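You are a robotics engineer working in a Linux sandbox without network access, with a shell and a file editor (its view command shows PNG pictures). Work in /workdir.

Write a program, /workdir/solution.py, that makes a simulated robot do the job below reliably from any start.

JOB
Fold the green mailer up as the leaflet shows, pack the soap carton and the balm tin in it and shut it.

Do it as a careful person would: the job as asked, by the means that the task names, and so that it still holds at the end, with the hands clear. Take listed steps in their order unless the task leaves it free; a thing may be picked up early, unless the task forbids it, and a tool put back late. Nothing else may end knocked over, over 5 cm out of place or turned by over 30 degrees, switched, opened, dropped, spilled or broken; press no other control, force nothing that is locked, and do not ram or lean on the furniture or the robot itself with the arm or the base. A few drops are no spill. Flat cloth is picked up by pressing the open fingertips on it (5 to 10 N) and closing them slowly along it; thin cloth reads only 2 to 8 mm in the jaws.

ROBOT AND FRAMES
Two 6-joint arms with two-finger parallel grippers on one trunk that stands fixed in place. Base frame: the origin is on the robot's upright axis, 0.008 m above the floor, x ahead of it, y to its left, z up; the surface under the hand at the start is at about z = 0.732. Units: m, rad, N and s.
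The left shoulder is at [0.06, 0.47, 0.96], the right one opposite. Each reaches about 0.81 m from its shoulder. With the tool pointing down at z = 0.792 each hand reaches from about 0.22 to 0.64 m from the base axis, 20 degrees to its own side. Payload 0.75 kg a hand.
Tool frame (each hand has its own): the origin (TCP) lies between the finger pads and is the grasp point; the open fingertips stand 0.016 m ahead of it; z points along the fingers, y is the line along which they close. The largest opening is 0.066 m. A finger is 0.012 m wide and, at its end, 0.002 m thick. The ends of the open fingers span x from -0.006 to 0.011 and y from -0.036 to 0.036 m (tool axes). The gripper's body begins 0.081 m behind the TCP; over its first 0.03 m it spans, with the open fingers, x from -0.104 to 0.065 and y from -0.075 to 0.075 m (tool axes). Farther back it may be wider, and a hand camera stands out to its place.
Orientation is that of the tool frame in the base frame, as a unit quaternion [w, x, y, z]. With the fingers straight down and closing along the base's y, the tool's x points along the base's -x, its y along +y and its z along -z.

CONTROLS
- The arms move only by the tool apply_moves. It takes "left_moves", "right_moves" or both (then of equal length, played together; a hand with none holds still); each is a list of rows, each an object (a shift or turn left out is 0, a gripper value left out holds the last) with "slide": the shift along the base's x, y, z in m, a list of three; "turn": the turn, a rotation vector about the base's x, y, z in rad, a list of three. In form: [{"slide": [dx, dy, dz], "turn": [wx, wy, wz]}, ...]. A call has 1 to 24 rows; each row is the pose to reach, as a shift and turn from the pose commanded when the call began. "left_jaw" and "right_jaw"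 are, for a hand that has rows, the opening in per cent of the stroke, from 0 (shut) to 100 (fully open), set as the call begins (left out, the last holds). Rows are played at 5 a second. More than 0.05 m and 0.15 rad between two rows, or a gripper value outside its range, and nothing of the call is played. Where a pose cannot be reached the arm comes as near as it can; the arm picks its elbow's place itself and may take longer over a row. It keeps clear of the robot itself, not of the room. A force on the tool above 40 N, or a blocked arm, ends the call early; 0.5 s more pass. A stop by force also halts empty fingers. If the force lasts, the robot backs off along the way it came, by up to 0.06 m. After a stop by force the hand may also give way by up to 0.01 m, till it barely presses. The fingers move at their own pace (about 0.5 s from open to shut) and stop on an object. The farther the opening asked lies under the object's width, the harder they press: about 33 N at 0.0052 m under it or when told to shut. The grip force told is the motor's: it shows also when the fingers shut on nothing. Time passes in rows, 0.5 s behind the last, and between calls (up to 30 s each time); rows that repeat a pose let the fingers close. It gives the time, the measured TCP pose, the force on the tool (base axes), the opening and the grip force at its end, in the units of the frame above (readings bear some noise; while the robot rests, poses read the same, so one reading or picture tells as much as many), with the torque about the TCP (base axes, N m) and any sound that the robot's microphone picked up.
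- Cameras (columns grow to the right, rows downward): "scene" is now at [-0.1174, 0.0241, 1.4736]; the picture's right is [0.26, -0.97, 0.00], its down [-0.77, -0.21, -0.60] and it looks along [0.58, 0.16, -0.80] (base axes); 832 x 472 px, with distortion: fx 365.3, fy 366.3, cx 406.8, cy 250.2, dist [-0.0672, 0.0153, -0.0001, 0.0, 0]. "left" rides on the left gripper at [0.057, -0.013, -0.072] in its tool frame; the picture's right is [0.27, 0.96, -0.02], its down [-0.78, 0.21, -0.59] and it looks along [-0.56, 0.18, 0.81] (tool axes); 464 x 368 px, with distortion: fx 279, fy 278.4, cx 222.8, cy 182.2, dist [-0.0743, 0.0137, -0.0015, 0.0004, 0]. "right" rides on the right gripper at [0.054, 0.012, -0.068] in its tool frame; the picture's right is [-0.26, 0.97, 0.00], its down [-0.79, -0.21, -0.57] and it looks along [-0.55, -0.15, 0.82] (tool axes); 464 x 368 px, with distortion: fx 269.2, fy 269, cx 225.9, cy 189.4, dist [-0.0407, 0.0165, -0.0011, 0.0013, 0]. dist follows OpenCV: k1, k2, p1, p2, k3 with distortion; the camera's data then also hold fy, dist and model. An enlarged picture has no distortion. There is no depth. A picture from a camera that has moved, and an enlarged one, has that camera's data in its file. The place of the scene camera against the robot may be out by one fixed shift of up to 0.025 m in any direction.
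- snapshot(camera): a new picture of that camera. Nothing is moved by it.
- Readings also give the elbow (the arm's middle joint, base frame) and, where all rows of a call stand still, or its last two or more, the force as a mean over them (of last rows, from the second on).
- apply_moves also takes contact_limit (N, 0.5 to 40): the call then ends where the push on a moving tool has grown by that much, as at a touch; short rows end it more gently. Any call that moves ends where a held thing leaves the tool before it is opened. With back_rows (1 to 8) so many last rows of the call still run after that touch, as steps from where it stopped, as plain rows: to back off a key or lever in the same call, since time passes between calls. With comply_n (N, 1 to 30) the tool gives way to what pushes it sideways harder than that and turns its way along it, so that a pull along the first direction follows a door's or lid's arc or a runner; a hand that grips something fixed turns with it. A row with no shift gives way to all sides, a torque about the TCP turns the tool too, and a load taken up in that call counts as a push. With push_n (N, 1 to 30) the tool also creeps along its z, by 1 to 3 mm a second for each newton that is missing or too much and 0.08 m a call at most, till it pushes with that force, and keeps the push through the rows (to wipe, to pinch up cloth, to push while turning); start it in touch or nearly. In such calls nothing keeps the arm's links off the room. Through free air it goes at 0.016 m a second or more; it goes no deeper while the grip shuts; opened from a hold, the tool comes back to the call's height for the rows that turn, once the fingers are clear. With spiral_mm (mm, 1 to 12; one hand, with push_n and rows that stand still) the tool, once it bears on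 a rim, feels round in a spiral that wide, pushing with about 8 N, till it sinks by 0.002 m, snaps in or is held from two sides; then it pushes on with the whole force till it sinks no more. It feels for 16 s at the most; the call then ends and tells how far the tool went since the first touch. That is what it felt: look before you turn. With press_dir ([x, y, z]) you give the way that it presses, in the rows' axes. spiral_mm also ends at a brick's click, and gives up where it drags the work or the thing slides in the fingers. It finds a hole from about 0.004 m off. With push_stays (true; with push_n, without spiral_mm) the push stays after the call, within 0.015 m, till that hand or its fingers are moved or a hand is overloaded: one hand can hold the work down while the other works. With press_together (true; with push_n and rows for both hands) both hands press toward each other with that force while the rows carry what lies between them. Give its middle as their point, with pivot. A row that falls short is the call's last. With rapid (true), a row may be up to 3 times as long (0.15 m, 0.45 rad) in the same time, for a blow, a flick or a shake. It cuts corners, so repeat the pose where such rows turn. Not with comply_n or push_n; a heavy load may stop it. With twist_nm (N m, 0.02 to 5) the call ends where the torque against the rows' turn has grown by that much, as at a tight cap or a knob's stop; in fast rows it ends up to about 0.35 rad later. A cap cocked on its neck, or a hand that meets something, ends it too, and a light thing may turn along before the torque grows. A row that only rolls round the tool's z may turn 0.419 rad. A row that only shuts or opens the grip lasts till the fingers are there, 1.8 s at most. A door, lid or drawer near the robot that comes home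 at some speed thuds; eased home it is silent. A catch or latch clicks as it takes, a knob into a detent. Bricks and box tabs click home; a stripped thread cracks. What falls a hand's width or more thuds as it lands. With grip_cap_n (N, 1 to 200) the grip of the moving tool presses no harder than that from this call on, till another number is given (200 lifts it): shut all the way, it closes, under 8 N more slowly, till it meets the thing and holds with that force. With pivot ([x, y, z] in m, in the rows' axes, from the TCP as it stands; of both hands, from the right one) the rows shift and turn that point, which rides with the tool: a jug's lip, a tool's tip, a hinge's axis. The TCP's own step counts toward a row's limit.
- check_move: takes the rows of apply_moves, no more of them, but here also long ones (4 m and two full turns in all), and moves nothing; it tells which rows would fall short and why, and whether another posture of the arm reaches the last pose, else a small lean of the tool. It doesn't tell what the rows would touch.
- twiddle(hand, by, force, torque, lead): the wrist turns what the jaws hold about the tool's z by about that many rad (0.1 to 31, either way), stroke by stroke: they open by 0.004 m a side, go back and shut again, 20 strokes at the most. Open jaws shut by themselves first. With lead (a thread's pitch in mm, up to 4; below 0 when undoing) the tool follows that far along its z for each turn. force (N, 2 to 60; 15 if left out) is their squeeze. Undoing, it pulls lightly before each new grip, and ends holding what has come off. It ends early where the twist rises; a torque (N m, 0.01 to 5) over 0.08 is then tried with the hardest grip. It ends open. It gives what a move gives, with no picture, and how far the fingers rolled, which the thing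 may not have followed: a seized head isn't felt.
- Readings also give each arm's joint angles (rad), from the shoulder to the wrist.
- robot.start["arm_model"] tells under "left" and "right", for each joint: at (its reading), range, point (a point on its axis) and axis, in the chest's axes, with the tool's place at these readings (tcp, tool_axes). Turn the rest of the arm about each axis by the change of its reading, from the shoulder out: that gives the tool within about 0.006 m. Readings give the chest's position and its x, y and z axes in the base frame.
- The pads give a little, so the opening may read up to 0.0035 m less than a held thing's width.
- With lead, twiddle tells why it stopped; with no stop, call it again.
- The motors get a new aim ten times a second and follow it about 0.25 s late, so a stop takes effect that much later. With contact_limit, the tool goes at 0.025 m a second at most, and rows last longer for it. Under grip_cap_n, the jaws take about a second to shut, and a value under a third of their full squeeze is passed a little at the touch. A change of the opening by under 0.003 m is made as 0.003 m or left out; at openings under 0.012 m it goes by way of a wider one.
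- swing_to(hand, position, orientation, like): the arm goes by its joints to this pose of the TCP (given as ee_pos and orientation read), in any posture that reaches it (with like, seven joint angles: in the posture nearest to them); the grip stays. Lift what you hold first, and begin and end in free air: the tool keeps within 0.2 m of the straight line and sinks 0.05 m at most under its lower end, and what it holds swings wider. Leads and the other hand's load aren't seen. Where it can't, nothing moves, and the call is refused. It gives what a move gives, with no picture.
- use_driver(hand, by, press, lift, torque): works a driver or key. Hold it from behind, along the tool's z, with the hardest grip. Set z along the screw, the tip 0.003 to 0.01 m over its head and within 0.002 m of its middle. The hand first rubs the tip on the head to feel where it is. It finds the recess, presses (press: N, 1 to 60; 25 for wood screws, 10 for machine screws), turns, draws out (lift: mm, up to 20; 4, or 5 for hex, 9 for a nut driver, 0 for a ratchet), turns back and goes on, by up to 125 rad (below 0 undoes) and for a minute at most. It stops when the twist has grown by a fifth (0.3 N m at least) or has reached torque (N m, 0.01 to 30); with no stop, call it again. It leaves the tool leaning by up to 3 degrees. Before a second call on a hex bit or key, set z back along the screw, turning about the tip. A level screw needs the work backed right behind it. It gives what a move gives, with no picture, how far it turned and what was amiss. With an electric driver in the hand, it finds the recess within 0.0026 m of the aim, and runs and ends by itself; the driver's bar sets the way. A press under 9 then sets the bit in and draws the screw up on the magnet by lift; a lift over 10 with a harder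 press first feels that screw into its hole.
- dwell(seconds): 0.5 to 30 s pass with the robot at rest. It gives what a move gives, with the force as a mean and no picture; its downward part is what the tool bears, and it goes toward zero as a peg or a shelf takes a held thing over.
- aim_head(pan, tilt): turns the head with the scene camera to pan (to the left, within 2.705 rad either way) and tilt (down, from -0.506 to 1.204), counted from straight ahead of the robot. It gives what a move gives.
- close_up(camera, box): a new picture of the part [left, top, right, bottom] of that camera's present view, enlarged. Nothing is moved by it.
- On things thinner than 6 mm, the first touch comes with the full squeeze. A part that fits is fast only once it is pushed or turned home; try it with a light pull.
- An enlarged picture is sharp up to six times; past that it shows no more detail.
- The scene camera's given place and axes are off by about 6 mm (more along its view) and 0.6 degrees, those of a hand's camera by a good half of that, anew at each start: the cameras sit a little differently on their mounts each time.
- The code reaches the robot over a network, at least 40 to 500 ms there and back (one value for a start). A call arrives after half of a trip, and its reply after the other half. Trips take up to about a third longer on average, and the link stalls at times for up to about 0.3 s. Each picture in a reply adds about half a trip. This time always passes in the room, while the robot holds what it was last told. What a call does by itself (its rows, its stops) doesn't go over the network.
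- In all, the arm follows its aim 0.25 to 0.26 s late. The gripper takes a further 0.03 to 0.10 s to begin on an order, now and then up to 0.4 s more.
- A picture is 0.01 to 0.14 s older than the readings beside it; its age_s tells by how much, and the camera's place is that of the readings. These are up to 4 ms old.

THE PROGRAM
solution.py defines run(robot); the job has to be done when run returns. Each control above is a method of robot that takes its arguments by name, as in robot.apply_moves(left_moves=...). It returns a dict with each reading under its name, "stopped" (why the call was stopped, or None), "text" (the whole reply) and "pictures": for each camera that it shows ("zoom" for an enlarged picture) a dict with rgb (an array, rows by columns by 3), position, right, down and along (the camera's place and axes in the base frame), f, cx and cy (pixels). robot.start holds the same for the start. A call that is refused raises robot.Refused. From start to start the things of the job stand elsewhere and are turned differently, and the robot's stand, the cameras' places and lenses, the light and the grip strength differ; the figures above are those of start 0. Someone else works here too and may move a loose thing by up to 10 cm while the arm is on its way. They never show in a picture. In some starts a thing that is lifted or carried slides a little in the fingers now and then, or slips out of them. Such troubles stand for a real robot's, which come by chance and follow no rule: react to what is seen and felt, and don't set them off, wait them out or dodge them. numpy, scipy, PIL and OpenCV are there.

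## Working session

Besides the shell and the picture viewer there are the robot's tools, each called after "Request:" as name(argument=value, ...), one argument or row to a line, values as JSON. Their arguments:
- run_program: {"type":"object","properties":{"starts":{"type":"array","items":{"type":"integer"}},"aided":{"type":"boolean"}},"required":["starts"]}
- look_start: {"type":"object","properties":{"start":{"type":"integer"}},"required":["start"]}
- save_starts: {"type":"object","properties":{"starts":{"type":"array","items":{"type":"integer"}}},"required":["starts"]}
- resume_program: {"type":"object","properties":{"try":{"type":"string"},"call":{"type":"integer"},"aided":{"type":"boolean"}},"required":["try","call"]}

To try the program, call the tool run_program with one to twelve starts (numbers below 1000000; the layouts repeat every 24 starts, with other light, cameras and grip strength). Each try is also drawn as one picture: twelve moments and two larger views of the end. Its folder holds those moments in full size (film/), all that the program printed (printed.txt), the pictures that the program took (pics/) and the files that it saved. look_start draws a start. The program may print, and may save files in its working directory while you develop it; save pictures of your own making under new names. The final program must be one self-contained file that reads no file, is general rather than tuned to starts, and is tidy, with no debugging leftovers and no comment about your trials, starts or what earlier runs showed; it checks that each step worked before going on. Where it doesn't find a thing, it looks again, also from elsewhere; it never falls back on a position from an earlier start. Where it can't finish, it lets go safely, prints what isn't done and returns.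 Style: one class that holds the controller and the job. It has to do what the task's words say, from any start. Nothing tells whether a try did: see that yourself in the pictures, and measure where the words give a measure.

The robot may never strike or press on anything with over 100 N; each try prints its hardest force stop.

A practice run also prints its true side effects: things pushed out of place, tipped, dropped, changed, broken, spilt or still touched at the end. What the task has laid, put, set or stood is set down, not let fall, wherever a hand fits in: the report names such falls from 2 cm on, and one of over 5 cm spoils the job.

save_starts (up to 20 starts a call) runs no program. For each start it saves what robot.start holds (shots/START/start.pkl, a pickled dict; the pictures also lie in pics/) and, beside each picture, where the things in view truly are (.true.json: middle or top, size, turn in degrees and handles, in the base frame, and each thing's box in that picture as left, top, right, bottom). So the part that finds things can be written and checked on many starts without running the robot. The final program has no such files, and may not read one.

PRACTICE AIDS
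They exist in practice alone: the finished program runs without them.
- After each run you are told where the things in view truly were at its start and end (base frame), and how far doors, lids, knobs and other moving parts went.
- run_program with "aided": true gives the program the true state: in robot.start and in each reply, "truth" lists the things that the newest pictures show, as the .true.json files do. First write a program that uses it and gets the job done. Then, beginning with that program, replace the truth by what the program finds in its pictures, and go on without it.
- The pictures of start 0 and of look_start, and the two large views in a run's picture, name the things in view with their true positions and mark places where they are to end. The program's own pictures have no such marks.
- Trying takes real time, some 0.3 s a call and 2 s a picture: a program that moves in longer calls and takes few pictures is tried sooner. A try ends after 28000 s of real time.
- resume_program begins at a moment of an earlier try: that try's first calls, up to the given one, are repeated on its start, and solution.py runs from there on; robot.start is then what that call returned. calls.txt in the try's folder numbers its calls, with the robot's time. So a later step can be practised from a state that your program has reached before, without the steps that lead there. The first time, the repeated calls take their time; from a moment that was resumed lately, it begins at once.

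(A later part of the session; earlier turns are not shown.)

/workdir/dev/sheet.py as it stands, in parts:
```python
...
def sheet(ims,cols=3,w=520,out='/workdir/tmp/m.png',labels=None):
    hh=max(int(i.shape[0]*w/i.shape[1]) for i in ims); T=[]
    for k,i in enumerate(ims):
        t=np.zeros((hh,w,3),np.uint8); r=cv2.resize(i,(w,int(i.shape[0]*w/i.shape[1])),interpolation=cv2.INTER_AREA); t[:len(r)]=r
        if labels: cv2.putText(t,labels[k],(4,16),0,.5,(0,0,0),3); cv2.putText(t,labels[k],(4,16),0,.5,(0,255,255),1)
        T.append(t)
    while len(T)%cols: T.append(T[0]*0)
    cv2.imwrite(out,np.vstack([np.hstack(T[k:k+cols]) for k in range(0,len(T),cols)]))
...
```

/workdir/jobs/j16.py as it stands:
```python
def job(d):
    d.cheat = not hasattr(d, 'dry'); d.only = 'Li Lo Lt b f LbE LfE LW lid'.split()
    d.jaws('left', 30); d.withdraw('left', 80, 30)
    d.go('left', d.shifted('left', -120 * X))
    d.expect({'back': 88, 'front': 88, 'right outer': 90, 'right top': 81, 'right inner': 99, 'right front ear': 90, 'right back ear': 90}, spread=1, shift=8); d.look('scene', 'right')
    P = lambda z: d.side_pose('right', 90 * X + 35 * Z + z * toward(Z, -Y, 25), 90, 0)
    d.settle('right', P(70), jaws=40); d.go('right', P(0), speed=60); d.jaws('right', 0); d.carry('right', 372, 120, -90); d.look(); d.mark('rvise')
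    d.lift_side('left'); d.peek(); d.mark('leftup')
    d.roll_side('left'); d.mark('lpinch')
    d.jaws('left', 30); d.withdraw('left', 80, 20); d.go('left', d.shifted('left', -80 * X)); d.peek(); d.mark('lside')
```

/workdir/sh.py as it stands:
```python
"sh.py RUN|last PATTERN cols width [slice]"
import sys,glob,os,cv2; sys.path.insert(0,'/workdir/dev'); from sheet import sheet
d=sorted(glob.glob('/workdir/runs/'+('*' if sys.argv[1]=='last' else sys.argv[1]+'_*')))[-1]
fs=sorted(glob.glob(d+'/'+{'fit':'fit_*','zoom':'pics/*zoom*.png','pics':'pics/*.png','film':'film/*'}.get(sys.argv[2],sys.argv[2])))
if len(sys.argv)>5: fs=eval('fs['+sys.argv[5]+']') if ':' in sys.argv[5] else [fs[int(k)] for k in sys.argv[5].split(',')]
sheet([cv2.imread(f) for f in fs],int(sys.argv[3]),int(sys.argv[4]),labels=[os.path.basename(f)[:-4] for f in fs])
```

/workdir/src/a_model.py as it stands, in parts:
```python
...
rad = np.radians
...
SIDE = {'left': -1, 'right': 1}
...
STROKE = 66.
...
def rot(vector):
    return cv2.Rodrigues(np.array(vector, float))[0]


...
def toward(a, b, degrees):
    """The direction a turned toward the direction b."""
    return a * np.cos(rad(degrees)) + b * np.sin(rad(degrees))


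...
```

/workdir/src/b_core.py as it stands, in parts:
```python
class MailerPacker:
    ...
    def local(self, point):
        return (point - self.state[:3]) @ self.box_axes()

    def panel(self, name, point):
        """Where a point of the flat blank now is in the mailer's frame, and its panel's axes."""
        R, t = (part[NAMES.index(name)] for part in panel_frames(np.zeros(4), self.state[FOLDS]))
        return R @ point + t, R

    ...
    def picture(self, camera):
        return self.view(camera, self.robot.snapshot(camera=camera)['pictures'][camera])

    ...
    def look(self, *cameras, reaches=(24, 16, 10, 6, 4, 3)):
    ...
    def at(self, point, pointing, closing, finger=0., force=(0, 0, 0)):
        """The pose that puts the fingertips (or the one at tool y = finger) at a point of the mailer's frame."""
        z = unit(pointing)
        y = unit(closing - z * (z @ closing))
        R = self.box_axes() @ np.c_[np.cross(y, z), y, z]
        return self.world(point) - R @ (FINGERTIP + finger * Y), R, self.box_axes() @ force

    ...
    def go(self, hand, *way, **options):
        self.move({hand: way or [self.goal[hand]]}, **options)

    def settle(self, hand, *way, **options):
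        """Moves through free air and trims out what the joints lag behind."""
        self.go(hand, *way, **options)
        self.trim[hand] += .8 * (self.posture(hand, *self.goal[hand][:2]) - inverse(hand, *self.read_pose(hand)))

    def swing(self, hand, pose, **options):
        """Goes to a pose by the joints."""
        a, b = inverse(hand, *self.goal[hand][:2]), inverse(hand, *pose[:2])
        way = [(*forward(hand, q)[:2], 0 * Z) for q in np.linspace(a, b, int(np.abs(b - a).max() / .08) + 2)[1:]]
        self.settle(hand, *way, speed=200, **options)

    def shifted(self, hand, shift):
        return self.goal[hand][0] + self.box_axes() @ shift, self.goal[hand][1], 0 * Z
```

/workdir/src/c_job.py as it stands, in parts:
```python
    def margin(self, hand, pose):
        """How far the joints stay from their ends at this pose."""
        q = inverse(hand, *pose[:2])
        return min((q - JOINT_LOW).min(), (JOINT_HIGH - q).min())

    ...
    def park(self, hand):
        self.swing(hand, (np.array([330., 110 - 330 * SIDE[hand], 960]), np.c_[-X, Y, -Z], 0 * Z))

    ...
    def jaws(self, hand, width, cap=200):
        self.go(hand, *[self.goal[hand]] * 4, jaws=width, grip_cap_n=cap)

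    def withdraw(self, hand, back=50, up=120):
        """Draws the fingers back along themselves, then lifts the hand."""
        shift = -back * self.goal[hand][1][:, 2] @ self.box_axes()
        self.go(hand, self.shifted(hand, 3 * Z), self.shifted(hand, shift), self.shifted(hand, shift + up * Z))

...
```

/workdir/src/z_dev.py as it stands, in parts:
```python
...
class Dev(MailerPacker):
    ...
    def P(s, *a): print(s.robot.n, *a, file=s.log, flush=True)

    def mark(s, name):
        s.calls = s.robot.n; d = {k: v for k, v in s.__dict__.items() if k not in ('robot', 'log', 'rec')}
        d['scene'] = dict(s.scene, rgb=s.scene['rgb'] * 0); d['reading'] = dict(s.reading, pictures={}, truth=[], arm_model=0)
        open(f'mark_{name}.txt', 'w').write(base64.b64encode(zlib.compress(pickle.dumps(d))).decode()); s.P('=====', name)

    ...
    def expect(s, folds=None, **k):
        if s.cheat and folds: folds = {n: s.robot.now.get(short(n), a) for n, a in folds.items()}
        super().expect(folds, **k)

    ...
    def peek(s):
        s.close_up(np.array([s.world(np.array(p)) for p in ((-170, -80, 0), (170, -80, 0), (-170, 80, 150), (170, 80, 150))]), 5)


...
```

```bash
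cd /workdir && ./lg 200
```

```text
256 l -96,33,37 e-3,-2,-4 F3,1,1 w30 g0 M386,157,-74,t0 LbE=85 LfE=89 b=89 f=88 lid=5
257 l -95,4,143 e-2,0,-1 F-1,0,-7 w30 g0 M386,157,-74,t0 LbE=85 LfE=89 f=88 lid=5
258 l -213,4,145 e0,1,1 F8,5,-2 w30 g0 M386,157,-74,t0 LbE=85 LfE=89 f=88
260   fit 201/227 377,155,733,-74 f=88 b=87 lid=7 tuck=14 LfE=90? LbE=83 RfE=90? RbE=90 Ro=89 Rt=80 Ri=99 | M386,157,-74,t0 LbE=85 LfE=89 f=88
261 r 91,-30,98 e1,-1,0 F15,-12,1 w40 g0 M386,157,-74,t0 b=89 f=88 lid=5
262 r 89,0,35 e-1,0,0 F14,-14,4 w40 g0 M391,156,-71,t0 LbE=85 b=89 f=88 lid=5
263 r 89,0,36 e-1,0,1 F14,-13,4 w8 g30 M394,161,-73,t0 LfE=89 b=89 f=88 lid=5
264 r 89,3,36 e-1,3,1 F-17,8,-3 w8 g30 M393,123,-89,t0 LfE=89 b=89 f=88 lid=5
265   fit 157/174 384,121,733,-89 f=88 b=87 lid=7 tuck=14 LfE=90? LbE=83 RfE=90? RbE=90 Ro=89 Rt=80 Ri=99 | M393,123,-89,t0 LfE=89 b=89 f=88 lid=5
265 ===== rvise
267 l -253,-2,70 e2,-2,0 F2,-7,5 w0 g23 M393,123,-89,t0 b=89 f=88 lid=5
268 r 99,-11,36 e-1,2,2 F-13,6,-3 w8 g30 M394,119,-90,t14 LfE=89 b=89 f=88 lid=5
269 l -225,0,36 e0,0,1 F1,-7,6 w0 g23 M394,119,-90,t15 LbE=85 b=89 f=88 lid=5
270 l -184,-1,32 e0,-1,-1 F-2,3,4 w0 g24 M394,119,-90,t15 LbE=85 b=89 f=88 lid=5
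271 r 91,-10,36 e0,3,1 F15,-6,4 w8 g30 M395,122,-90,t1 LbE=85 LfE=89 Li=7 Lo=19 Lt=8 b=89 f=88
272 l -158,0,72 e-2,0,-1 F-2,8,-10 w0 g24 M395,122,-90,t1 LbE=85 LfE=89 Li=6 Lo=42 Lt=7 f=88
273 l -143,1,68 e0,1,0 F-1,-2,-8 w66 g0 M394,122,-90,t0 LbE=88 LfE=89 Li=5 Lo=71 Lt=6 f=88
274 ===== leftup
275 l -91,4,35 e-1,4,3 F1,1,8 w66 g1 M397,120,-91,t0 LbE=89 LfE=89 Li=44 Lo=89 Lt=98 f=88
276 l -89,2,21 e1,2,1 F3,1,5 w54 g1 M397,120,-91,t0 LbE=89 LfE=89 Li=59 Lo=89 Lt=98 f=88
277 l -87,0,15 e3,0,2 F1,-2,7 w44 g1 M396,121,-91,t0 LbE=89 LfE=89 Li=63 Lo=89 Lt=98 f=88
278 l -83,-3,14 e7,-3,1 F1,-2,3 w30 g1 M392,125,-91,t0 LbE=89 LfE=89 Li=63 Lo=89 Lt=98 b=89 f=88
279 l -88,-2,14 e2,-2,1 F-3,-5,7 w16 g9 M392,124,-91,t0 LbE=90 LfE=90 Li=100 Lo=89 Lt=73 b=89 f=88
280 l -89,0,14 e1,0,1 F-3,-2,6 w9 g16 M395,123,-91,t0 LbE=90 LfE=90 Li=110 Lo=90 Lt=70 b=89 f=88
281 l -89,0,12 e1,0,0 F1,2,20 w9 g16 M395,123,-91,t0 LbE=90 LfE=90 Li=100 Lo=90 Lt=80 b=89 f=88 heard: click, click
282 l -90,1,13 e0,1,3 F-4,-3,-1 w9 g16 M395,123,-91,t0 LbE=90 LfE=90 Li=100 Lo=90 Lt=81 b=89 f=89
282 ===== lpinch
283 l -89,2,13 e1,2,3 F-3,-3,-2 w30 g0 M395,123,-91,t0 LbE=90 LfE=90 Li=98 Lo=90 Lt=81 b=89 f=89
284 l -91,-34,103 e-1,0,1 F0,1,-8 w30 g0 M395,123,-91,t0 LbE=90 LfE=90 Li=98 Lo=90 Lt=81 f=89
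285 l -169,-33,103 e1,0,1 F7,7,-4 w30 g0 M395,123,-91,t0 LfE=90 Li=98 Lo=90 Lt=81 b=89 f=89
286 ===== lside
```

```bash
cd /workdir && python3 - <<'E'
import json
for t in json.load(open('shots/10/pics/000_scene.true.json'))['things']:
    if 'mailer ' not in t['name'] or 'inside' in t['name']: print(t)
for i in range(14):
    T={t['name']:t for f in ('scene','left','right') for t in json.load(open(f'shots/{i}/pics/000_{f}.true.json'))['things']}
    print(i,*[(n[:4],[round(1000*c) for c in T[n]['centre']],[round(1000*c) for c in T[n]['size']],round(T[n]['yaw']),round(T[n].get('tilt',0))) for n in ('soap carton','balm tin','order board') if n in T], [n for n in T if 'mailer' not in n and n not in ('soap carton','balm tin','order board')])
E
```

```text
{'name': 'green mailer', 'centre': [0.331, 0.165, 0.737], 'size': [0.186, 0.113, 0.003], 'yaw': -88.0, 'tilt': 0, 'foot_top_z': [0.735, 0.738], 'box': [204, 270, 291, 339]}
{'name': 'soap carton', 'centre': [0.331, -0.12, 0.755], 'size': [0.075, 0.048, 0.021], 'yaw': 168.0, 'tilt': 0, 'foot_top_z': [0.744, 0.765], 'box': [352, 248, 375, 281]}
{'name': 'green mailer inside', 'top': [0.335, 0.165, 0.738], 'size': [0.142, 0.086], 'yaw': -88.0}
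{'name': 'balm tin', 'centre': [0.357, -0.193, 0.754], 'size': [0.047, 0.047, 0.019], 'yaw': -92.0, 'tilt': 0, 'foot_top_z': [0.744, 0.763], 'box': [379, 239, 398, 257]}
{'name': 'order board', 'centre': [0.344, -0.174, 0.74], 'size': [0.113, 0.187, 0.009], 'yaw': -168.0, 'tilt': 0, 'foot_top_z': [0.735, 0.744], 'box': [340, 227, 426, 292]}
0 ('soap', [342, -65, 750], [78, 50, 19], 96, 0) ('balm', [441, -99, 749], [50, 50, 19], 28, 0) ('orde', [377, -89, 736], [116, 202, 8], -105, 0) []
1 ('soap', [357, -359, 754], [75, 48, 20], -40, 0) ('balm', [383, -293, 753], [45, 45, 18], 168, 0) ('orde', [377, -323, 741], [116, 203, 7], -40, 0) []
2 ('soap', [271, -159, 749], [81, 52, 20], -120, 0) ('balm', [385, -197, 748], [45, 45, 19], 52, 0) ('orde', [317, -177, 735], [109, 204, 8], -123, 0) []
3 ('soap', [519, -45, 753], [81, 52, 19], -124, 0) ('balm', [600, -100, 753], [48, 48, 19], -105, 0) []
4 ('soap', [352, -153, 761], [76, 49, 20], -111, 0) ('balm', [466, -156, 760], [50, 50, 19], -74, 0) []
5 ('soap', [214, -327, 748], [76, 49, 19], -6, 0) ('balm', [306, -348, 748], [46, 46, 19], 36, 0) ('orde', [271, -326, 734], [105, 197, 8], -105, 0) []
6 ('soap', [300, -69, 761], [76, 49, 21], 103, 0) ('balm', [390, -97, 759], [49, 49, 17], 86, 0) ('orde', [338, -80, 746], [112, 202, 8], -88, 0) []
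7 ('soap', [495, -212, 754], [79, 51, 20], -43, 0) ('balm', [589, -163, 753], [47, 47, 18], -101, 0) []
8 ('soap', [390, -247, 750], [80, 51, 21], 82, 0) ('balm', [365, -153, 749], [48, 48, 18], -127, 0) ('orde', [373, -207, 736], [111, 185, 7], 23, 0) []
9 ('soap', [464, -76, 760], [78, 50, 21], -17, 0) ('balm', [374, -89, 759], [45, 45, 19], 91, 0) ('orde', [442, -82, 745], [110, 189, 8], 90, 0) []
10 ('soap', [331, -120, 755], [75, 48, 21], 168, 0) ('balm', [357, -193, 754], [47, 47, 19], -92, 0) ('orde', [344, -174, 740], [113, 187, 9], -168, 0) []
11 ('soap', [365, -319, 761], [83, 53, 19], -160, 0) ('balm', [283, -321, 761], [48, 48, 19], -10, 0) []
12 ('soap', [508, -197, 752], [77, 49, 20], 97, 0) ('balm', [427, -168, 751], [45, 45, 17], 14, 0) ('orde', [471, -178, 738], [103, 194, 8], 60, 0) []
13 ('soap', [408, -84, 749], [80, 51, 21], -101, 0) ('balm', [420, -192, 748], [51, 51, 18], -51, 0) ('orde', [414, -124, 734], [103, 184, 9], -159, 0) []
```

```bash
cd /workdir && cat > jobs/j17.py <<'E'
def pack(d, name, x):
    t = d.robot.T[name]; top = d.local(np.array([*t['centre'][:2], t['foot_top_z'][1]]) * 1000 - [9, 2, 2]); width = t['size'][1] * 1000
    G = lambda point, ahead: d.at(point + 3 * ahead, toward(-Z, ahead, 27), np.cross(Z, ahead))
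    turns = [t['yaw'], t['yaw'] + 180] if 'soap' in name else [0]
    ahead = max((rot(Z * rad(a - d.state[3])) @ X for a in turns), key=lambda a: d.margin('right', G(top, a)))
    d.swing('right', G(top + 90 * Z, ahead), jaws=STROKE); d.picture('right')
    d.settle('right', G(top + 20 * Z, ahead)); d.go('right', G(top - 13 * Z, ahead), speed=50)
    d.jaws('right', 0, 8)
    d.go('right', G(top + 60 * Z, ahead)); h = t['size'][2] * 1000 + 3
    d.swing('right', G(x * X - 8 * Y + 85 * Z, Y))
    d.go('right', G(x * X + 40 * Z, Y), G(x * X + 2 * Y + (h - 14) * Z, Y), speed=40); d.peek()
    d.jaws('right', width + 6); d.withdraw('right', 85, 5); d.P(d.robot.T[name])
    if 'soap' in name:
        d.go('right', G(15 * X - 25 * Y + 75 * Z, Y), jaws=0)
        d.go('right', G(15 * X + 12 * Z, Y), G(-8 * X + 12 * Z, Y), G(12 * Z, Y), speed=50); d.withdraw('right', 85, 5)


def hold_lid(d, hand):
    p, R = d.panel('lid', np.array([25 * SIDE[hand], 210, 0]))
    G = lambda b: d.at(p + b * Z, -Z, -SIDE[hand] * Y)
    d.swing(hand, G(100), jaws=STROKE); d.look('scene', hand)
    d.settle(hand, G(85)); d.go(hand, G(0), speed=60); d.jaws(hand, 0)


def fold_wing(d, hand, most):
    side = SIDE[hand] * X
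    hinge, axes = d.panel('lid', 81.8 * side + 178 * Y); inward = axes[:, 2]
    pose = lambda angle, radius=40: d.at(hinge + radius * toward(side, inward, angle) + 4 * toward(side, inward, angle - 90), toward(-side, -Z, 25), np.cross(side, Z))
    p, R, force = pose(-25, 45)
    d.swing(hand, (p - 70 * R[:, 2], R, force), jaws=0)
    d.settle(hand, (p - 35 * R[:, 2], R, force))
    d.go(hand, pose(-25, 45), *map(pose, np.linspace(0, most, 11)), speed=70); d.peek()
    d.robot.dwell(seconds=8)
    d.go(hand, *map(pose, np.linspace(most, 60, 6)), pose(35, 110), speed=70)
    d.expect({hand + ' wing': .6 * most})


def job(d):
    d.cheat = not hasattr(d, 'dry'); d.only = 'LW RW lid tuck'.split()
    d.expect({'left outer': 90, 'left top': 81, 'left inner': 99, 'left front ear': 90, 'left back ear': 90}, spread=1)
    d.verbose = False
    d.park('left'); d.jaws('right', 30); d.withdraw('right', 80, 40); d.park('right'); d.look(); d.picture('scene'); d.picture('right'); d.verbose = True
    pack(d, 'soap carton', -22); pack(d, 'balm tin', 26); d.mark('packed')
    d.verbose = False
    d.go('right', d.shifted('right', 150 * X + 30 * Z)); hold_lid(d, 'left'); d.verbose = True
    fold_wing(d, 'right', 148); d.verbose = False
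    d.jaws('left', 50); d.withdraw('left', 90, 5); d.go('left', d.shifted('left', -170 * X))
    d.go('right', d.shifted('right', 100 * Z)); hold_lid(d, 'right'); d.verbose = True
    fold_wing(d, 'left', 148); d.mark('wings')
E
./mk j17 050 lside; python3 dry.py 10
```

```text
050_start10 call 286
299 right {'q1': 1.24} [ 70.  71.  17. -26.  80.  68.]
300 right {'q1': 1.4} [ 69.  80.  11. -26.  76.  70.]
302 right {'q1': 1.4} [ 69.  80.  11. -26.  76.  70.]
303 right {'q1': 1.2} [ 72.  69.  17. -26.  82.  71.]
304 right {'q1': 1.26} [ 70.  72.  16. -26.  80.  69.]
305 right {'q1': 1.4} [ 68.  80.  11. -26.  77.  69.]
306 right {'q1': 1.21} [ 71.  68.  18. -26.  82.  70.]
313 right {'q1': 1.23} [ 67.  71.  17. -26.  80.  67.]
314 right {'q1': 1.23} [ 68.  71.  17. -25.  80.  67.]
315 right {'q1': 1.41} [ 67.  81.  11. -26.  75.  68.]
317 right {'q1': 1.41} [ 67.  81.  11. -26.  75.  68.]
318 right {'q1': 1.22} [ 70.  66.  24. -26.  79.  70.]
318 == packed
341 left {'hands': 11.0} [-18.  29. 116. -87.  57. 140.]
344 left {'hands': 11.0} [  2.  23. 129. -73.  66. 149.]
344 == wings
calls 344
```

```bash
cd /workdir && sed -i "s/d.park('left'); d.jaws('right', 30)/d.park('left'); d.carry('right', 345, 115, -60); d.jaws('right', 30)/; s/hold_lid(d, 'left'); d.verbose/hold_lid(d, 'left'); d.carry('left', 350, 110, -85); d.look(); d.verbose/; s/25 \* SIDE\[hand\], 210/35 * SIDE[hand], 210/" jobs/j17.py; ./mk j17 050 lside; python3 dry.py 10
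```

```text
050_start10 call 286
301 right {'q1': 1.25} [ 70.  71.  30. -21.  57.  47.]
303 right {'q1': 1.25} [ 70.  71.  30. -21.  57.  47.]
304 right {'q1': 1.22} [ 73.  52.  50. -22.  56.  50.]
318 == packed
345 == wings
calls 345
```

```bash
cd /workdir && sed -i "s/345, 115, -60/330, 105, -55/" jobs/j17.py; ./mk j17 050 lside; python3 dry.py 10
```

```text
050_start10 call 286
318 == packed
345 == wings
calls 345
```

Request:
resume_program(
  try="050_start10",
  call=286,
  aided=true,
)

```text
start 10: the program ran to its end; ended at 631 s after 15 calls; force stops 0; side effects: order soap was dropped, not set down; soap carton was let fall 8 cm into its place; picture: runs/051_start10/film.png
truly, at the start (base frame, m): green mailer middle [0.331, 0.165, 0.737], turned -88.0 degrees; soap carton middle [0.331, -0.12, 0.755], turned 168.0 degrees; green mailer inside top [0.335, 0.165, 0.738], turned -88.0 degrees; balm tin middle [0.357, -0.193, 0.754], turned -92.0 degrees; order board middle [0.344, -0.174, 0.74], turned -168.0 degrees; green mailer right inner wall middle [0.337, -0.029, 0.737], turned to 0.0 degrees (shut 90.0, open 0.0); green mailer right wall top middle [0.336, 0.005, 0.737], turned to 0.0 degrees (shut 90.0, open 0.0); green mailer left outer wall middle [0.327, 0.29, 0.737], turned to -0.0 degrees (shut 90.0, open 0.0); green mailer left back ear middle [0.414, 0.283, 0.737], turned to 0.0 degrees (shut 90.0, open 0.0); green mailer back wall middle [0.419, 0.168, 0.737], turned to -0.0 degrees (shut 90.0, open 0.0); green mailer right outer wall middle [0.335, 0.04, 0.737], turned to -0.0 degrees (shut 90.0, open 0.0); green mailer left wall top middle [0.326, 0.325, 0.737], turned to 0.0 degrees (shut 90.0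, open 0.0); green mailer left front ear middle [0.241, 0.277, 0.737], turned to -0.0 degrees (shut 90.0, open 0.0); green mailer front wall middle [0.243, 0.163, 0.737], turned to 0.0 degrees (shut 90.0, open 0.0); green mailer left inner wall middle [0.325, 0.359, 0.737], turned to 0.0 degrees (shut 90.0, open 0.0); green mailer right front ear middle [0.248, 0.048, 0.737], turned to -0.0 degrees (shut 90.0, open 0.0)
truly, at the end (base frame, m): green mailer middle [0.336, 0.119, 0.737], turned -58.0 degrees; soap carton middle [0.335, -0.056, 0.746], turned -168.0 degrees; green mailer inside top [0.34, 0.121, 0.738], turned -58.0 degrees; balm tin middle [0.357, -0.193, 0.754], turned -92.0 degrees; green mailer right wall top middle [0.384, 0.042, 0.801], turned to 79.8 degrees (shut 90.0, open 0.0); green mailer right front ear middle [0.357, 0.025, 0.767], turned to 89.5 degrees (shut 90.0, open 0.0); green mailer right inner wall middle [0.382, 0.045, 0.77], turned to 99.4 degrees (shut 90.0, open 0.0); green mailer front wall middle [0.288, 0.089, 0.768], turned to 89.3 degrees (shut 90.0, open 0.0); green mailer right outer wall middle [0.386, 0.039, 0.769], turned to 89.6 degrees (shut 90.0, open 0.0); green mailer lid middle [0.381, 0.147, 0.855], turned to 5.1 degrees (shut 90.0, open 0.0); green mailer right lid wing middle [0.437, 0.057, 0.855], turned to -0.3 degrees (shut 90.0, open 0.0); green mailer back wall middle [0.384, 0.149, 0.769], turned to 89.4 degrees (shut 90.0, open 0.0); green mailer tuck flap middle [0.37, 0.14, 0.936], turned to 12.7 degrees (shut 90.0, open 0.0); green mailer left wall top middle [0.288, 0.195, 0.801], turned to 80.8 degrees (shut 90.0, open 0.0); green mailer left inner wall middle [0.29, 0.192, 0.77], turned to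 98.5 degrees (shut 90.0, open 0.0); green mailer left front ear middle [0.261, 0.178, 0.767], turned to 89.5 degrees (shut 90.0, open 0.0)
truly, parts that move: green mailer right inner wall turns from 90 (shut) to 0 (open) degrees: 0 at the start, 0 to 100.1 on the way, 99.4 at the end; green mailer right wall top turns from 90 (shut) to 0 (open) degrees: 0 at the start, 0 to 80.9 on the way, 79.8 at the end; green mailer left outer wall turns from 90 (shut) to 0 (open) degrees: -0 at the start, -0 to 90 on the way, 89.6 at the end; green mailer left back ear turns from 90 (shut) to 0 (open) degrees: 0 at the start, 0 to 89.6 on the way, 89.5 at the end; green mailer back wall turns from 90 (shut) to 0 (open) degrees: -0 at the start, -0 to 89.4 on the way, 89.4 at the end; green mailer right outer wall turns from 90 (shut) to 0 (open) degrees: -0 at the start, -0 to 90.3 on the way, 89.6 at the end; green mailer left wall top turns from 90 (shut) to 0 (open) degrees: 0 at the start, 0 to 98.2 on the way, 80.8 at the end; green mailer left front ear turns from 90 (shut) to 0 (open) degrees: -0 at the start, -0 to 89.6 on the way, 89.5 at the end
```

```bash
cd /workdir && ./lg 170; python3 sh.py last zoom 4 390
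```

```text
292   fit 157/171 327,109,733,-57 f=89 b=87 lid=7 tuck=14 LfE=90? LbE=90 Lo=87 Lt=81 Li=99 RfE=90? RbE=90 Ro=89 Rt=80 Ri=99 | M337,111,-57,t0 lid=5 tuck=13
295 r 191,-130,119 e-1,-2,0 F-1,1,5 w66 g0 M337,111,-57,t0 lid=5 tuck=13
297 r 192,-128,50 e-1,0,0 F-2,1,4 w66 g0 M337,111,-57,t0 lid=5 tuck=13
298 r 194,-129,16 e1,-1,-1 F0,-1,5 w66 g0 M337,111,-57,t0 lid=5
299 r 194,-129,14 e2,-1,-3 F-2,0,3 w48 g7 M337,111,-57,t0 lid=5
300 r 194,-127,88 e2,1,-2 F1,1,-9 w48 g8 M337,111,-57,t0 lid=5 tuck=13
301 r 43,-25,91 e0,0,0 F-5,5,0 w24 g0 M336,119,-58,t0 lid=5 tuck=13 stopped in row 10 (right hand): the held thing left the tool; the commanded pose is now the measured o
301 ERR a move was cut short (stopped in row 10 (right hand): the held thing left the tool; the commanded pose is now the measured one)
```

View /workdir/tmp/m.png

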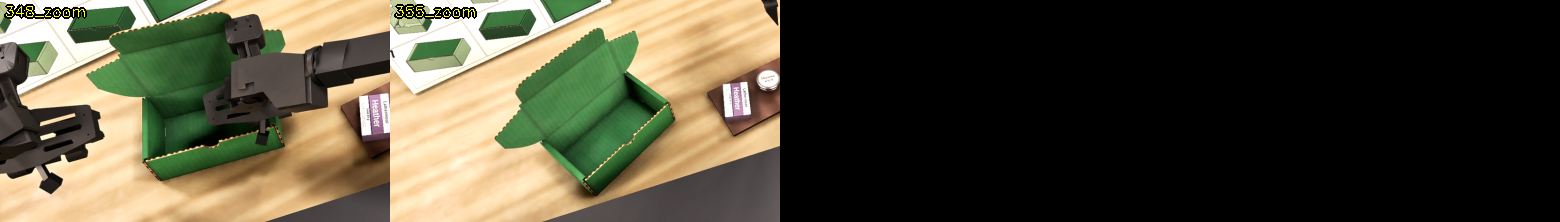

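```bash
cd /workdir && ls runs/051*/pics runs/051*/film | tr '\n' ' '; tail -4 runs/051*/calls.txt | cut -c1-300; python3 - <<'E'
import sys,glob,cv2; sys.path.insert(0,'dev'); from sheet import sheet
f=sorted(glob.glob('runs/051*/film/*'))[-4:]+sorted(glob.glob('runs/051*/pics/*'))[-4:]
sheet([cv2.imread(a) for a in f],4,390,labels=[a.split('/')[-1] for a in f])
E
```

```text
runs/051_start10/film: 00_546s.png 01_546s.png 02_576s.png 03_576s.png 04_576s.png 05_608s.png 06_608s.png 07_616s.png 08_616s.png 09_616s.png 10_631s.png 11_631s.png  runs/051_start10/pics: 348_zoom.json 348_zoom.png 355_zoom.json 355_zoom.png 356_scene.json 356_scene.png 357_right.json 357_right.png 359_right.json 359_right.png 298 623.0 s apply_moves
299 625.7 s apply_moves
300 627.2 s apply_moves
301 630.5 s apply_movesTraceback (most recent call last):
  File "<stdin>", line 3, in <module>
  File "/workdir/dev/sheet.py", line 3, in sheet
    hh=max(int(i.shape[0]*w/i.shape[1]) for i in ims); T=[]
  File "/workdir/dev/sheet.py", line 3, in <genexpr>
    hh=max(int(i.shape[0]*w/i.shape[1]) for i in ims); T=[]
               ^^^^^^^
AttributeError: 'NoneType' object has no attribute 'shape'
```

View /workdir/tmp/m.png

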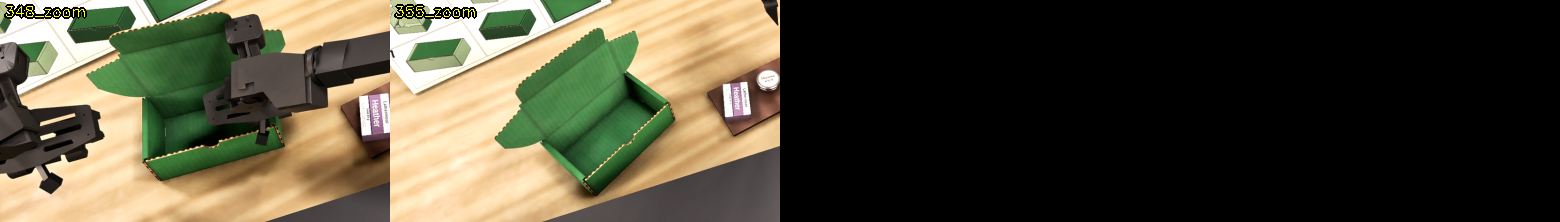

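```bash
cd /workdir && python3 - <<'E'
s=open('jobs/j17.py').read()
s=s.replace("d.go('right', G(top + 60 * Z, ahead));","d.picture('right'); d.go('right', G(top + 70 * Z, ahead)); d.picture('right');").replace("85 * Z, Y))","100 * Z, Y)); d.picture('right')").replace("    pack(d, 'soap","    d.mark('tray'); pack(d, 'soap")
open('jobs/j17.py','w').write(s)
E
./mk j17 050 lside
```

```text
050_start10 call 286
```

Request:
resume_program(
  try="050_start10",
  call=286,
  aided=true,
)

```text
start 10: the program ran to its end; ended at 657 s after 32 calls; force stops 0; side effects: balm tin was let fall 4 cm into its place; picture: runs/052_start10/film.png
truly, at the start (base frame, m): green mailer middle [0.331, 0.165, 0.737], turned -88.0 degrees; soap carton middle [0.331, -0.12, 0.755], turned 168.0 degrees; green mailer inside top [0.335, 0.165, 0.738], turned -88.0 degrees; balm tin middle [0.357, -0.193, 0.754], turned -92.0 degrees; order board middle [0.344, -0.174, 0.74], turned -168.0 degrees; green mailer right inner wall middle [0.337, -0.029, 0.737], turned to 0.0 degrees (shut 90.0, open 0.0); green mailer right wall top middle [0.336, 0.005, 0.737], turned to 0.0 degrees (shut 90.0, open 0.0); green mailer left outer wall middle [0.327, 0.29, 0.737], turned to -0.0 degrees (shut 90.0, open 0.0); green mailer left back ear middle [0.414, 0.283, 0.737], turned to 0.0 degrees (shut 90.0, open 0.0); green mailer back wall middle [0.419, 0.168, 0.737], turned to -0.0 degrees (shut 90.0, open 0.0); green mailer right outer wall middle [0.335, 0.04, 0.737], turned to -0.0 degrees (shut 90.0, open 0.0); green mailer left wall top middle [0.326, 0.325, 0.737], turned to 0.0 degrees (shut 90.0, open 0.0); green mailer left front ear middle [0.241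, 0.277, 0.737], turned to -0.0 degrees (shut 90.0, open 0.0); green mailer front wall middle [0.243, 0.163, 0.737], turned to 0.0 degrees (shut 90.0, open 0.0); green mailer left inner wall middle [0.325, 0.359, 0.737], turned to 0.0 degrees (shut 90.0, open 0.0); green mailer right front ear middle [0.248, 0.048, 0.737], turned to -0.0 degrees (shut 90.0, open 0.0)
truly, at the end (base frame, m): green mailer middle [0.319, 0.104, 0.737], turned -59.0 degrees; soap carton middle [0.311, 0.131, 0.749], turned -149.0 degrees; green mailer inside top [0.322, 0.106, 0.738], turned -59.0 degrees; balm tin middle [0.36, -0.202, 0.768], turned -159.0 degrees; order board middle [0.344, -0.174, 0.74], turned -168.0 degrees; green mailer right wall top middle [0.366, 0.027, 0.801], turned to 79.8 degrees (shut 90.0, open 0.0); green mailer right outer wall middle [0.368, 0.025, 0.769], turned to 89.6 degrees (shut 90.0, open 0.0); green mailer right inner wall middle [0.364, 0.031, 0.77], turned to 99.4 degrees (shut 90.0, open 0.0); green mailer right lid wing middle [0.421, 0.043, 0.855], turned to -0.3 degrees (shut 90.0, open 0.0); green mailer left lid wing middle [0.311, 0.223, 0.855], turned to -0.8 degrees (shut 90.0, open 0.0); green mailer front wall middle [0.271, 0.075, 0.768], turned to 90.0 degrees (shut 90.0, open 0.0); green mailer left wall top middle [0.272, 0.181, 0.801], turned to 80.8 degrees (shut 90.0, open 0.0); green mailer tuck flap middle [0.341, 0.118, 0.921], turned to 62.4 degrees (shut 90.0, open 0.0); green mailer lid middle [0.366, 0.133, 0.855], turned to 3.7 degrees (shut 90.0, open 0.0); green mailer left outer wall middle [0.27, 0.184, 0.769], turned to 89.6 degrees (shut 90.0, open 0.0); green mailer left inner wall middle [0.274, 0.178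, 0.77], turned to 98.5 degrees (shut 90.0, open 0.0)
truly, parts that move: green mailer right inner wall turns from 90 (shut) to 0 (open) degrees: 0 at the start, 0 to 100 on the way, 99.4 at the end; green mailer right wall top turns from 90 (shut) to 0 (open) degrees: 0 at the start, 0 to 80.3 on the way, 79.8 at the end; green mailer left outer wall turns from 90 (shut) to 0 (open) degrees: -0 at the start, -0 to 89.6 on the way, 89.6 at the end; green mailer left back ear turns from 90 (shut) to 0 (open) degrees: 0 at the start, 0 to 0 on the way, 0 at the end; green mailer back wall turns from 90 (shut) to 0 (open) degrees: -0 at the start, -0 to 89.3 on the way, 89.2 at the end; green mailer right outer wall turns from 90 (shut) to 0 (open) degrees: -0 at the start, -0 to 89.7 on the way, 89.6 at the end; green mailer left wall top turns from 90 (shut) to 0 (open) degrees: 0 at the start, 0 to 80.8 on the way, 80.8 at the end; green mailer left front ear turns from 90 (shut) to 0 (open) degrees: -0 at the start, -0 to 89.5 on the way, 89.5 at the end
```

```bash
cd /workdir && ./lg 150 | tail -n +6; python3 sh.py last pics 5 310 3:18
```

```text
299 r 194,-129,14 e2,-1,-3 F3,-7,3 w48 g7 M337,111,-57,t0 lid=5
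301 r 195,-127,98 e2,1,-2 F0,1,-8 w48 g8 M337,111,-57,t0 lid=5 tuck=13
303 r -20,-5,102 e2,0,2 F14,-17,0 w48 g8 M337,111,-57,t0 lid=5 tuck=13
305 r -26,9,18 e-4,4,8 F12,-16,7 w48 g9 M338,112,-57,t7 lid=-4 tuck=111
307 r -26,9,18 e-4,4,8 F4,-6,1 w54 g0 M338,111,-56,t9 tuck=111
308 r -20,-33,85 e2,1,-6 F-9,11,-5 w54 g0 M320,94,-57,t0 lid=3 tuck=62
308 {'name': 'soap carton', 'centre': [0.312, 0.12, 0.749], 'size': [0.075, 0.048, 0.021], 'yaw': -148.0, 'tilt': 0, 'foot_top_z': [0.739, 0.759]}
309 r 19,-19,70 e4,3,-5 F-13,16,-5 w0 g24 M320,94,-57,t0 lid=3 tuck=62
310 r 4,14,26 e4,11,14 F-10,15,2 w0 g23 M319,103,-58,t9 tuck=102
311 r 0,-33,90 e0,2,-2 F-10,13,-5 w0 g24 M319,104,-59,t0 lid=4 tuck=62
312 r 268,-143,118 e0,2,0 F-4,10,-4 w66 g0 M319,104,-59,t0 lid=4 tuck=62
314 r 268,-147,47 e1,-1,0 F-1,2,5 w66 g0 M319,104,-59,t0 lid=4 tuck=62
315 r 269,-149,13 e2,-3,-2 F3,-6,5 w66 g0 M319,104,-59,t0 lid=4 tuck=62
316 r 267,-146,13 e0,-1,-2 F2,-2,3 w46 g5 M319,104,-59,t0 lid=4 tuck=62
318 r 267,-143,99 e0,0,0 F0,0,1 w24 g0 M319,104,-59,t0 lid=4 tuck=62 stopped in row 4 (right hand): the held thing left the tool; the commanded pose i
318 ERR a move was cut short (stopped in row 4 (right hand): the held thing left the tool; the commanded pose is now the measured one)
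```

View /workdir/tmp/m.png

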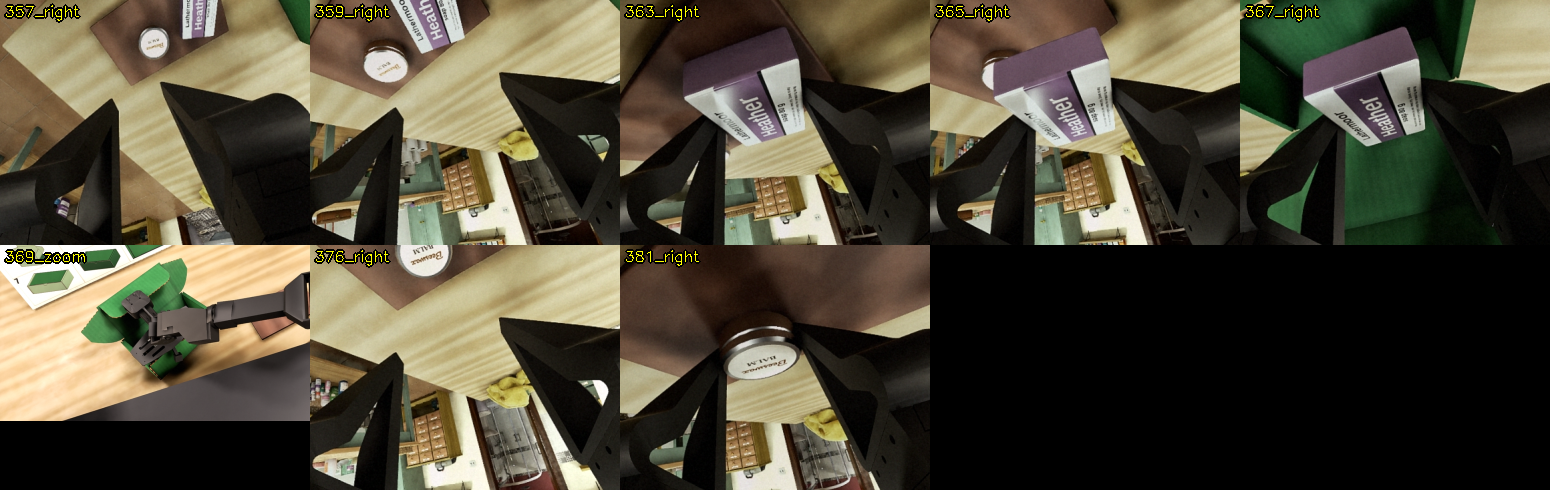

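```bash
cd /workdir && python3 - <<'E'
s=open('jobs/j17.py').read()
s=s.replace("toward(-Z, ahead, 27), np.cross(Z, ahead))","toward(-Z, ahead, 25), np.cross(ahead, Z))").replace("d.jaws('right', 0, 8)","d.jaws('right', 0)").replace("else [0]","else [0, 30, 60, 90]").replace(" d.picture('right');","").replace("; d.picture('right')","")
a=s.index("    d.expect({'left outer'"); b=s.index("pack(d, 'soap")
s=s[:a]+"    "+s[b:]
open('jobs/j17.py','w').write(s)
E
./mk j17 052 tray; python3 dry.py 10
```

```text
052_start10 call 294
297 right {'deck': 1.0} [ 65.  30. 106. -37.  43. -78.]
298 right {'deck': 1.0} [ 65.  35. 106. -40.  39. -74.]
299 right {'deck': 1.0} [ 65.  35. 106. -40.  39. -74.]
300 right {'deck': 1.0} [ 65.  22. 104. -33.  49. -84.]
302 right {'deck': 1.0} [  71.   65.   43.  -20.   51. -134.]
304 right {'deck': 1.0} [  71.   65.   43.  -20.   51. -134.]
322 == packed
348 == wings
calls 348
```

```bash
cd /workdir && python3 - <<'E'
s=open('jobs/j17.py').read()
s=s.replace("ahead, 25)","ahead, 18)").replace("'soap carton', -22","'soap carton', -15").replace("G(15 * X - 25 * Y + 75 * Z, Y)","G(25 * X - 20 * Y + 75 * Z, Y)").replace("G(15 * X + 12","G(25 * X + 12")
open('jobs/j17.py','w').write(s)
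E
./mk j17 052 tray; python3 dry.py 10
```

```text
052_start10 call 294
302 right {'q1': 1.21} [  69.   69.   31.  -12.   63. -141.]
304 right {'q1': 1.21} [  69.   69.   31.  -12.   63. -141.]
322 == packed
348 == wings
calls 348
```

Request:
resume_program(
  try="052_start10",
  call=294,
  aided=true,
)

```text
start 10: the program ran to its end; ended at 764 s after 59 calls; force stops 0; side effects: order box right dust is still touched; picture: runs/053_start10/film.png
truly, at the start (base frame, m): green mailer middle [0.331, 0.165, 0.737], turned -88.0 degrees; soap carton middle [0.331, -0.12, 0.755], turned 168.0 degrees; green mailer inside top [0.335, 0.165, 0.738], turned -88.0 degrees; balm tin middle [0.357, -0.193, 0.754], turned -92.0 degrees; order board middle [0.344, -0.174, 0.74], turned -168.0 degrees; green mailer right inner wall middle [0.337, -0.029, 0.737], turned to 0.0 degrees (shut 90.0, open 0.0); green mailer right wall top middle [0.336, 0.005, 0.737], turned to 0.0 degrees (shut 90.0, open 0.0); green mailer left outer wall middle [0.327, 0.29, 0.737], turned to -0.0 degrees (shut 90.0, open 0.0); green mailer left back ear middle [0.414, 0.283, 0.737], turned to 0.0 degrees (shut 90.0, open 0.0); green mailer back wall middle [0.419, 0.168, 0.737], turned to -0.0 degrees (shut 90.0, open 0.0); green mailer right outer wall middle [0.335, 0.04, 0.737], turned to -0.0 degrees (shut 90.0, open 0.0); green mailer left wall top middle [0.326, 0.325, 0.737], turned to 0.0 degrees (shut 90.0, open 0.0); green mailer left front ear middle [0.241, 0.277, 0.737], turned to -0.0 degrees (shut 90.0, open 0.0); green mailer front wall middle [0.243, 0.163, 0.737], turned to 0.0 degrees (shut 90.0, open 0.0); green mailer left inner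 wall middle [0.325, 0.359, 0.737], turned to 0.0 degrees (shut 90.0, open 0.0); green mailer right front ear middle [0.248, 0.048, 0.737], turned to -0.0 degrees (shut 90.0, open 0.0)
truly, at the end (base frame, m): green mailer middle [0.343, 0.12, 0.737], turned -69.0 degrees; soap carton middle [0.334, 0.149, 0.749], turned 15.0 degrees; green mailer inside top [0.347, 0.122, 0.738], turned -69.0 degrees; balm tin middle [0.355, 0.086, 0.748], turned -164.0 degrees; green mailer right lid wing middle [0.396, 0.051, 0.851], turned to 85.2 degrees (shut 90.0, open 0.0); green mailer left lid wing middle [0.349, 0.235, 0.854], turned to 1.5 degrees (shut 90.0, open 0.0); green mailer right wall top middle [0.376, 0.036, 0.801], turned to 79.8 degrees (shut 90.0, open 0.0); green mailer right inner wall middle [0.375, 0.04, 0.77], turned to 99.4 degrees (shut 90.0, open 0.0); green mailer lid middle [0.387, 0.138, 0.854], turned to 8.7 degrees (shut 90.0, open 0.0); green mailer right outer wall middle [0.377, 0.033, 0.769], turned to 89.6 degrees (shut 90.0, open 0.0); green mailer tuck flap middle [0.372, 0.132, 0.935], turned to 7.6 degrees (shut 90.0, open 0.0); green mailer left wall top middle [0.311, 0.205, 0.801], turned to 80.8 degrees (shut 90.0, open 0.0); green mailer left outer wall middle [0.309, 0.208, 0.769], turned to 89.6 degrees (shut 90.0, open 0.0); green mailer left inner wall middle [0.312, 0.201, 0.77], turned to 98.5 degrees (shut 90.0, open 0.0); green mailer front wall middle [0.29, 0.1, 0.768], turned to 89.5 degrees (shut 90.0, open 0.0); green mailer back wall middle [0.396, 0.141, 0.769], turned to 90.5 degrees (shut 90.0, open 0.0)
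truly, parts that move: green mailer right inner wall turns from 90 (shut) to 0 (open) degrees: 0 at the start, 0 to 100 on the way, 99.4 at the end; green mailer right wall top turns from 90 (shut) to 0 (open) degrees: 0 at the start, 0 to 80.3 on the way, 79.8 at the end; green mailer left outer wall turns from 90 (shut) to 0 (open) degrees: -0 at the start, -0 to 89.6 on the way, 89.6 at the end; green mailer left back ear turns from 90 (shut) to 0 (open) degrees: 0 at the start, 0 to 89.5 on the way, 89.5 at the end; green mailer back wall turns from 90 (shut) to 0 (open) degrees: -0 at the start, -0 to 90.5 on the way, 90.5 at the end; green mailer right outer wall turns from 90 (shut) to 0 (open) degrees: -0 at the start, -0 to 89.7 on the way, 89.6 at the end; green mailer left wall top turns from 90 (shut) to 0 (open) degrees: 0 at the start, 0 to 80.8 on the way, 80.8 at the end; green mailer left front ear turns from 90 (shut) to 0 (open) degrees: -0 at the start, -0 to 89.5 on the way, 89.5 at the end
```

```bash
cd /workdir && ./lg 150; python3 sh.py last zoom 4 390
```

```text
295 r 188,-133,120 e0,-1,0 F3,-12,0 w66 g0 M337,111,-57,t0 lid=5 tuck=13
296 r 187,-134,50 e-1,-1,0 F-1,1,5 w66 g0 M337,111,-57,t0 lid=5 tuck=13
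297 r 189,-134,16 e0,-1,-1 F1,-1,4 w66 g0 M337,111,-57,t0 lid=5 tuck=13
298 r 189,-134,15 e1,-1,-1 F2,-12,6 w48 g30 M337,111,-57,t0 lid=5 tuck=13
299 r 190,-133,97 e1,0,-3 F0,2,-9 w48 g30 M337,111,-57,t0 lid=5 tuck=13
301 r -14,-4,103 e1,1,3 F12,-15,1 w48 g30 M337,111,-56,t0 lid=5 tuck=13
302 r -15,5,10 e0,0,0 F13,-19,4 w48 g30 M337,111,-56,t0 lid=5 tuck=13
304 r -15,5,10 e0,0,0 F4,-6,-1 w54 g0 M337,111,-56,t0 lid=5
305 r -13,-22,90 e2,0,-6 F-3,6,-7 w54 g0 M337,111,-56,t0 lid=5 tuck=13
305 {'name': 'soap carton', 'centre': [0.326, 0.122, 0.749], 'size': [0.075, 0.048, 0.021], 'yaw': 34.0, 'tilt': 0, 'foot_top_z': [0.739, 0.759]}
306 r 29,-14,69 e4,3,-6 F-13,19,-4 w0 g21 M337,111,-56,t0 lid=5 tuck=13
307 r 2,4,9 e2,1,-3 F-15,18,-5 w0 g21 M332,120,-57,t0 lid=5
308 r 1,-22,93 e1,2,-5 F-3,3,-6 w0 g21 M332,120,-57,t0 lid=5 tuck=13
311 r 263,-142,118 e0,4,0 F-1,12,-4 w66 g0 M332,120,-57,t0 lid=5 tuck=13
312 r 263,-146,47 e0,0,-1 F1,1,4 w66 g0 M332,120,-57,t0 lid=5 tuck=13
313 r 263,-147,15 e-1,0,0 F0,2,6 w66 g0 M332,120,-57,t0 lid=5 tuck=13
314 r 262,-147,15 e-1,0,0 F-1,0,4 w46 g29 M332,120,-57,t0 lid=5 tuck=13
315 r 263,-147,99 e0,0,1 F0,1,-7 w46 g30 M332,120,-57,t0 lid=5 tuck=13
318 r 25,-5,104 e-1,0,4 F12,-15,0 w46 g30 M332,120,-57,t0 lid=5 tuck=13
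319 r 25,6,9 e-1,1,1 F10,-15,5 w46 g30 M332,120,-57,t0 lid=5
321 r 25,6,10 e-1,1,2 F11,-17,5 w53 g0 M332,118,-56,t0 lid=5
322 r 27,-21,88 e1,0,-6 F-1,3,-7 w53 g0 M332,118,-56,t0 lid=5 tuck=13
322 {'name': 'balm tin', 'centre': [0.352, 0.09, 0.748], 'size': [0.047, 0.047, 0.019], 'yaw': -150.0, 'tilt': 0, 'foot_top_z': [0.739, 0.758]}
322 ===== packed
326   fit 84/140 328,109,733,-57 f=91 b=87 lid=7 tuck=13 LfE=90? LbE=90 Lo=87 Lt=81 Li=99 RfE=90? RbE=90 Ro=89 Rt=80 Ri=99 | M332,118,-56,t0 lid=5 tuc
331   fit 97/133 349,119,733,-85 f=91 b=87 lid=7 tuck=13 LfE=90? LbE=90 Lo=87 Lt=81 Li=99 RfE=90? RbE=90 Ro=89 Rt=80 Ri=99 | M357,123,-85,t0 tuck=4
332 r 183,78,155 e-2,0,1 F0,1,4 w0 g21 M357,122,-85,t0 tuck=4
333 r 151,78,140 e-1,-1,1 F6,-10,4 w0 g22 M357,122,-85,t0 tuck=4
334 r 50,31,122 e0,0,0 F9,-10,4 w0 g22 M360,126,-85,t0 RW=138 tuck=4
337 r 174,-3,116 e0,1,-2 F-5,10,-8 w0 g22 M360,126,-85,t0 RW=82 tuck=4
344   fit 245/289 352,123,734,-84 f=90 b=87 lid=7 tuck=13 LfE=90? LbE=90 Lo=87 Lt=81 Li=99 RfE=90? RbE=90 RW=92? Ro=89 Rt=80 Ri=99 | M360,126,-85,t0 R
348 l -187,80,152 e-3,1,-2 F0,3,5 w0 g24 M361,133,-83,t0 RW=82 lid=8 tuck=8
349 l -153,77,140 e0,-1,1 F-1,-6,5 w0 g24 M361,133,-83,t0 RW=82 lid=8 tuck=8
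350 l -50,34,124 e0,3,3 F-6,-7,8 w0 g23 M345,119,-70,t0 RW=87 lid=8 tuck=8
353 l -173,-3,119 e1,1,1 F3,7,-10 w0 g23 M343,120,-69,t0 RW=85 lid=9 tuck=8
353 ===== wings
```

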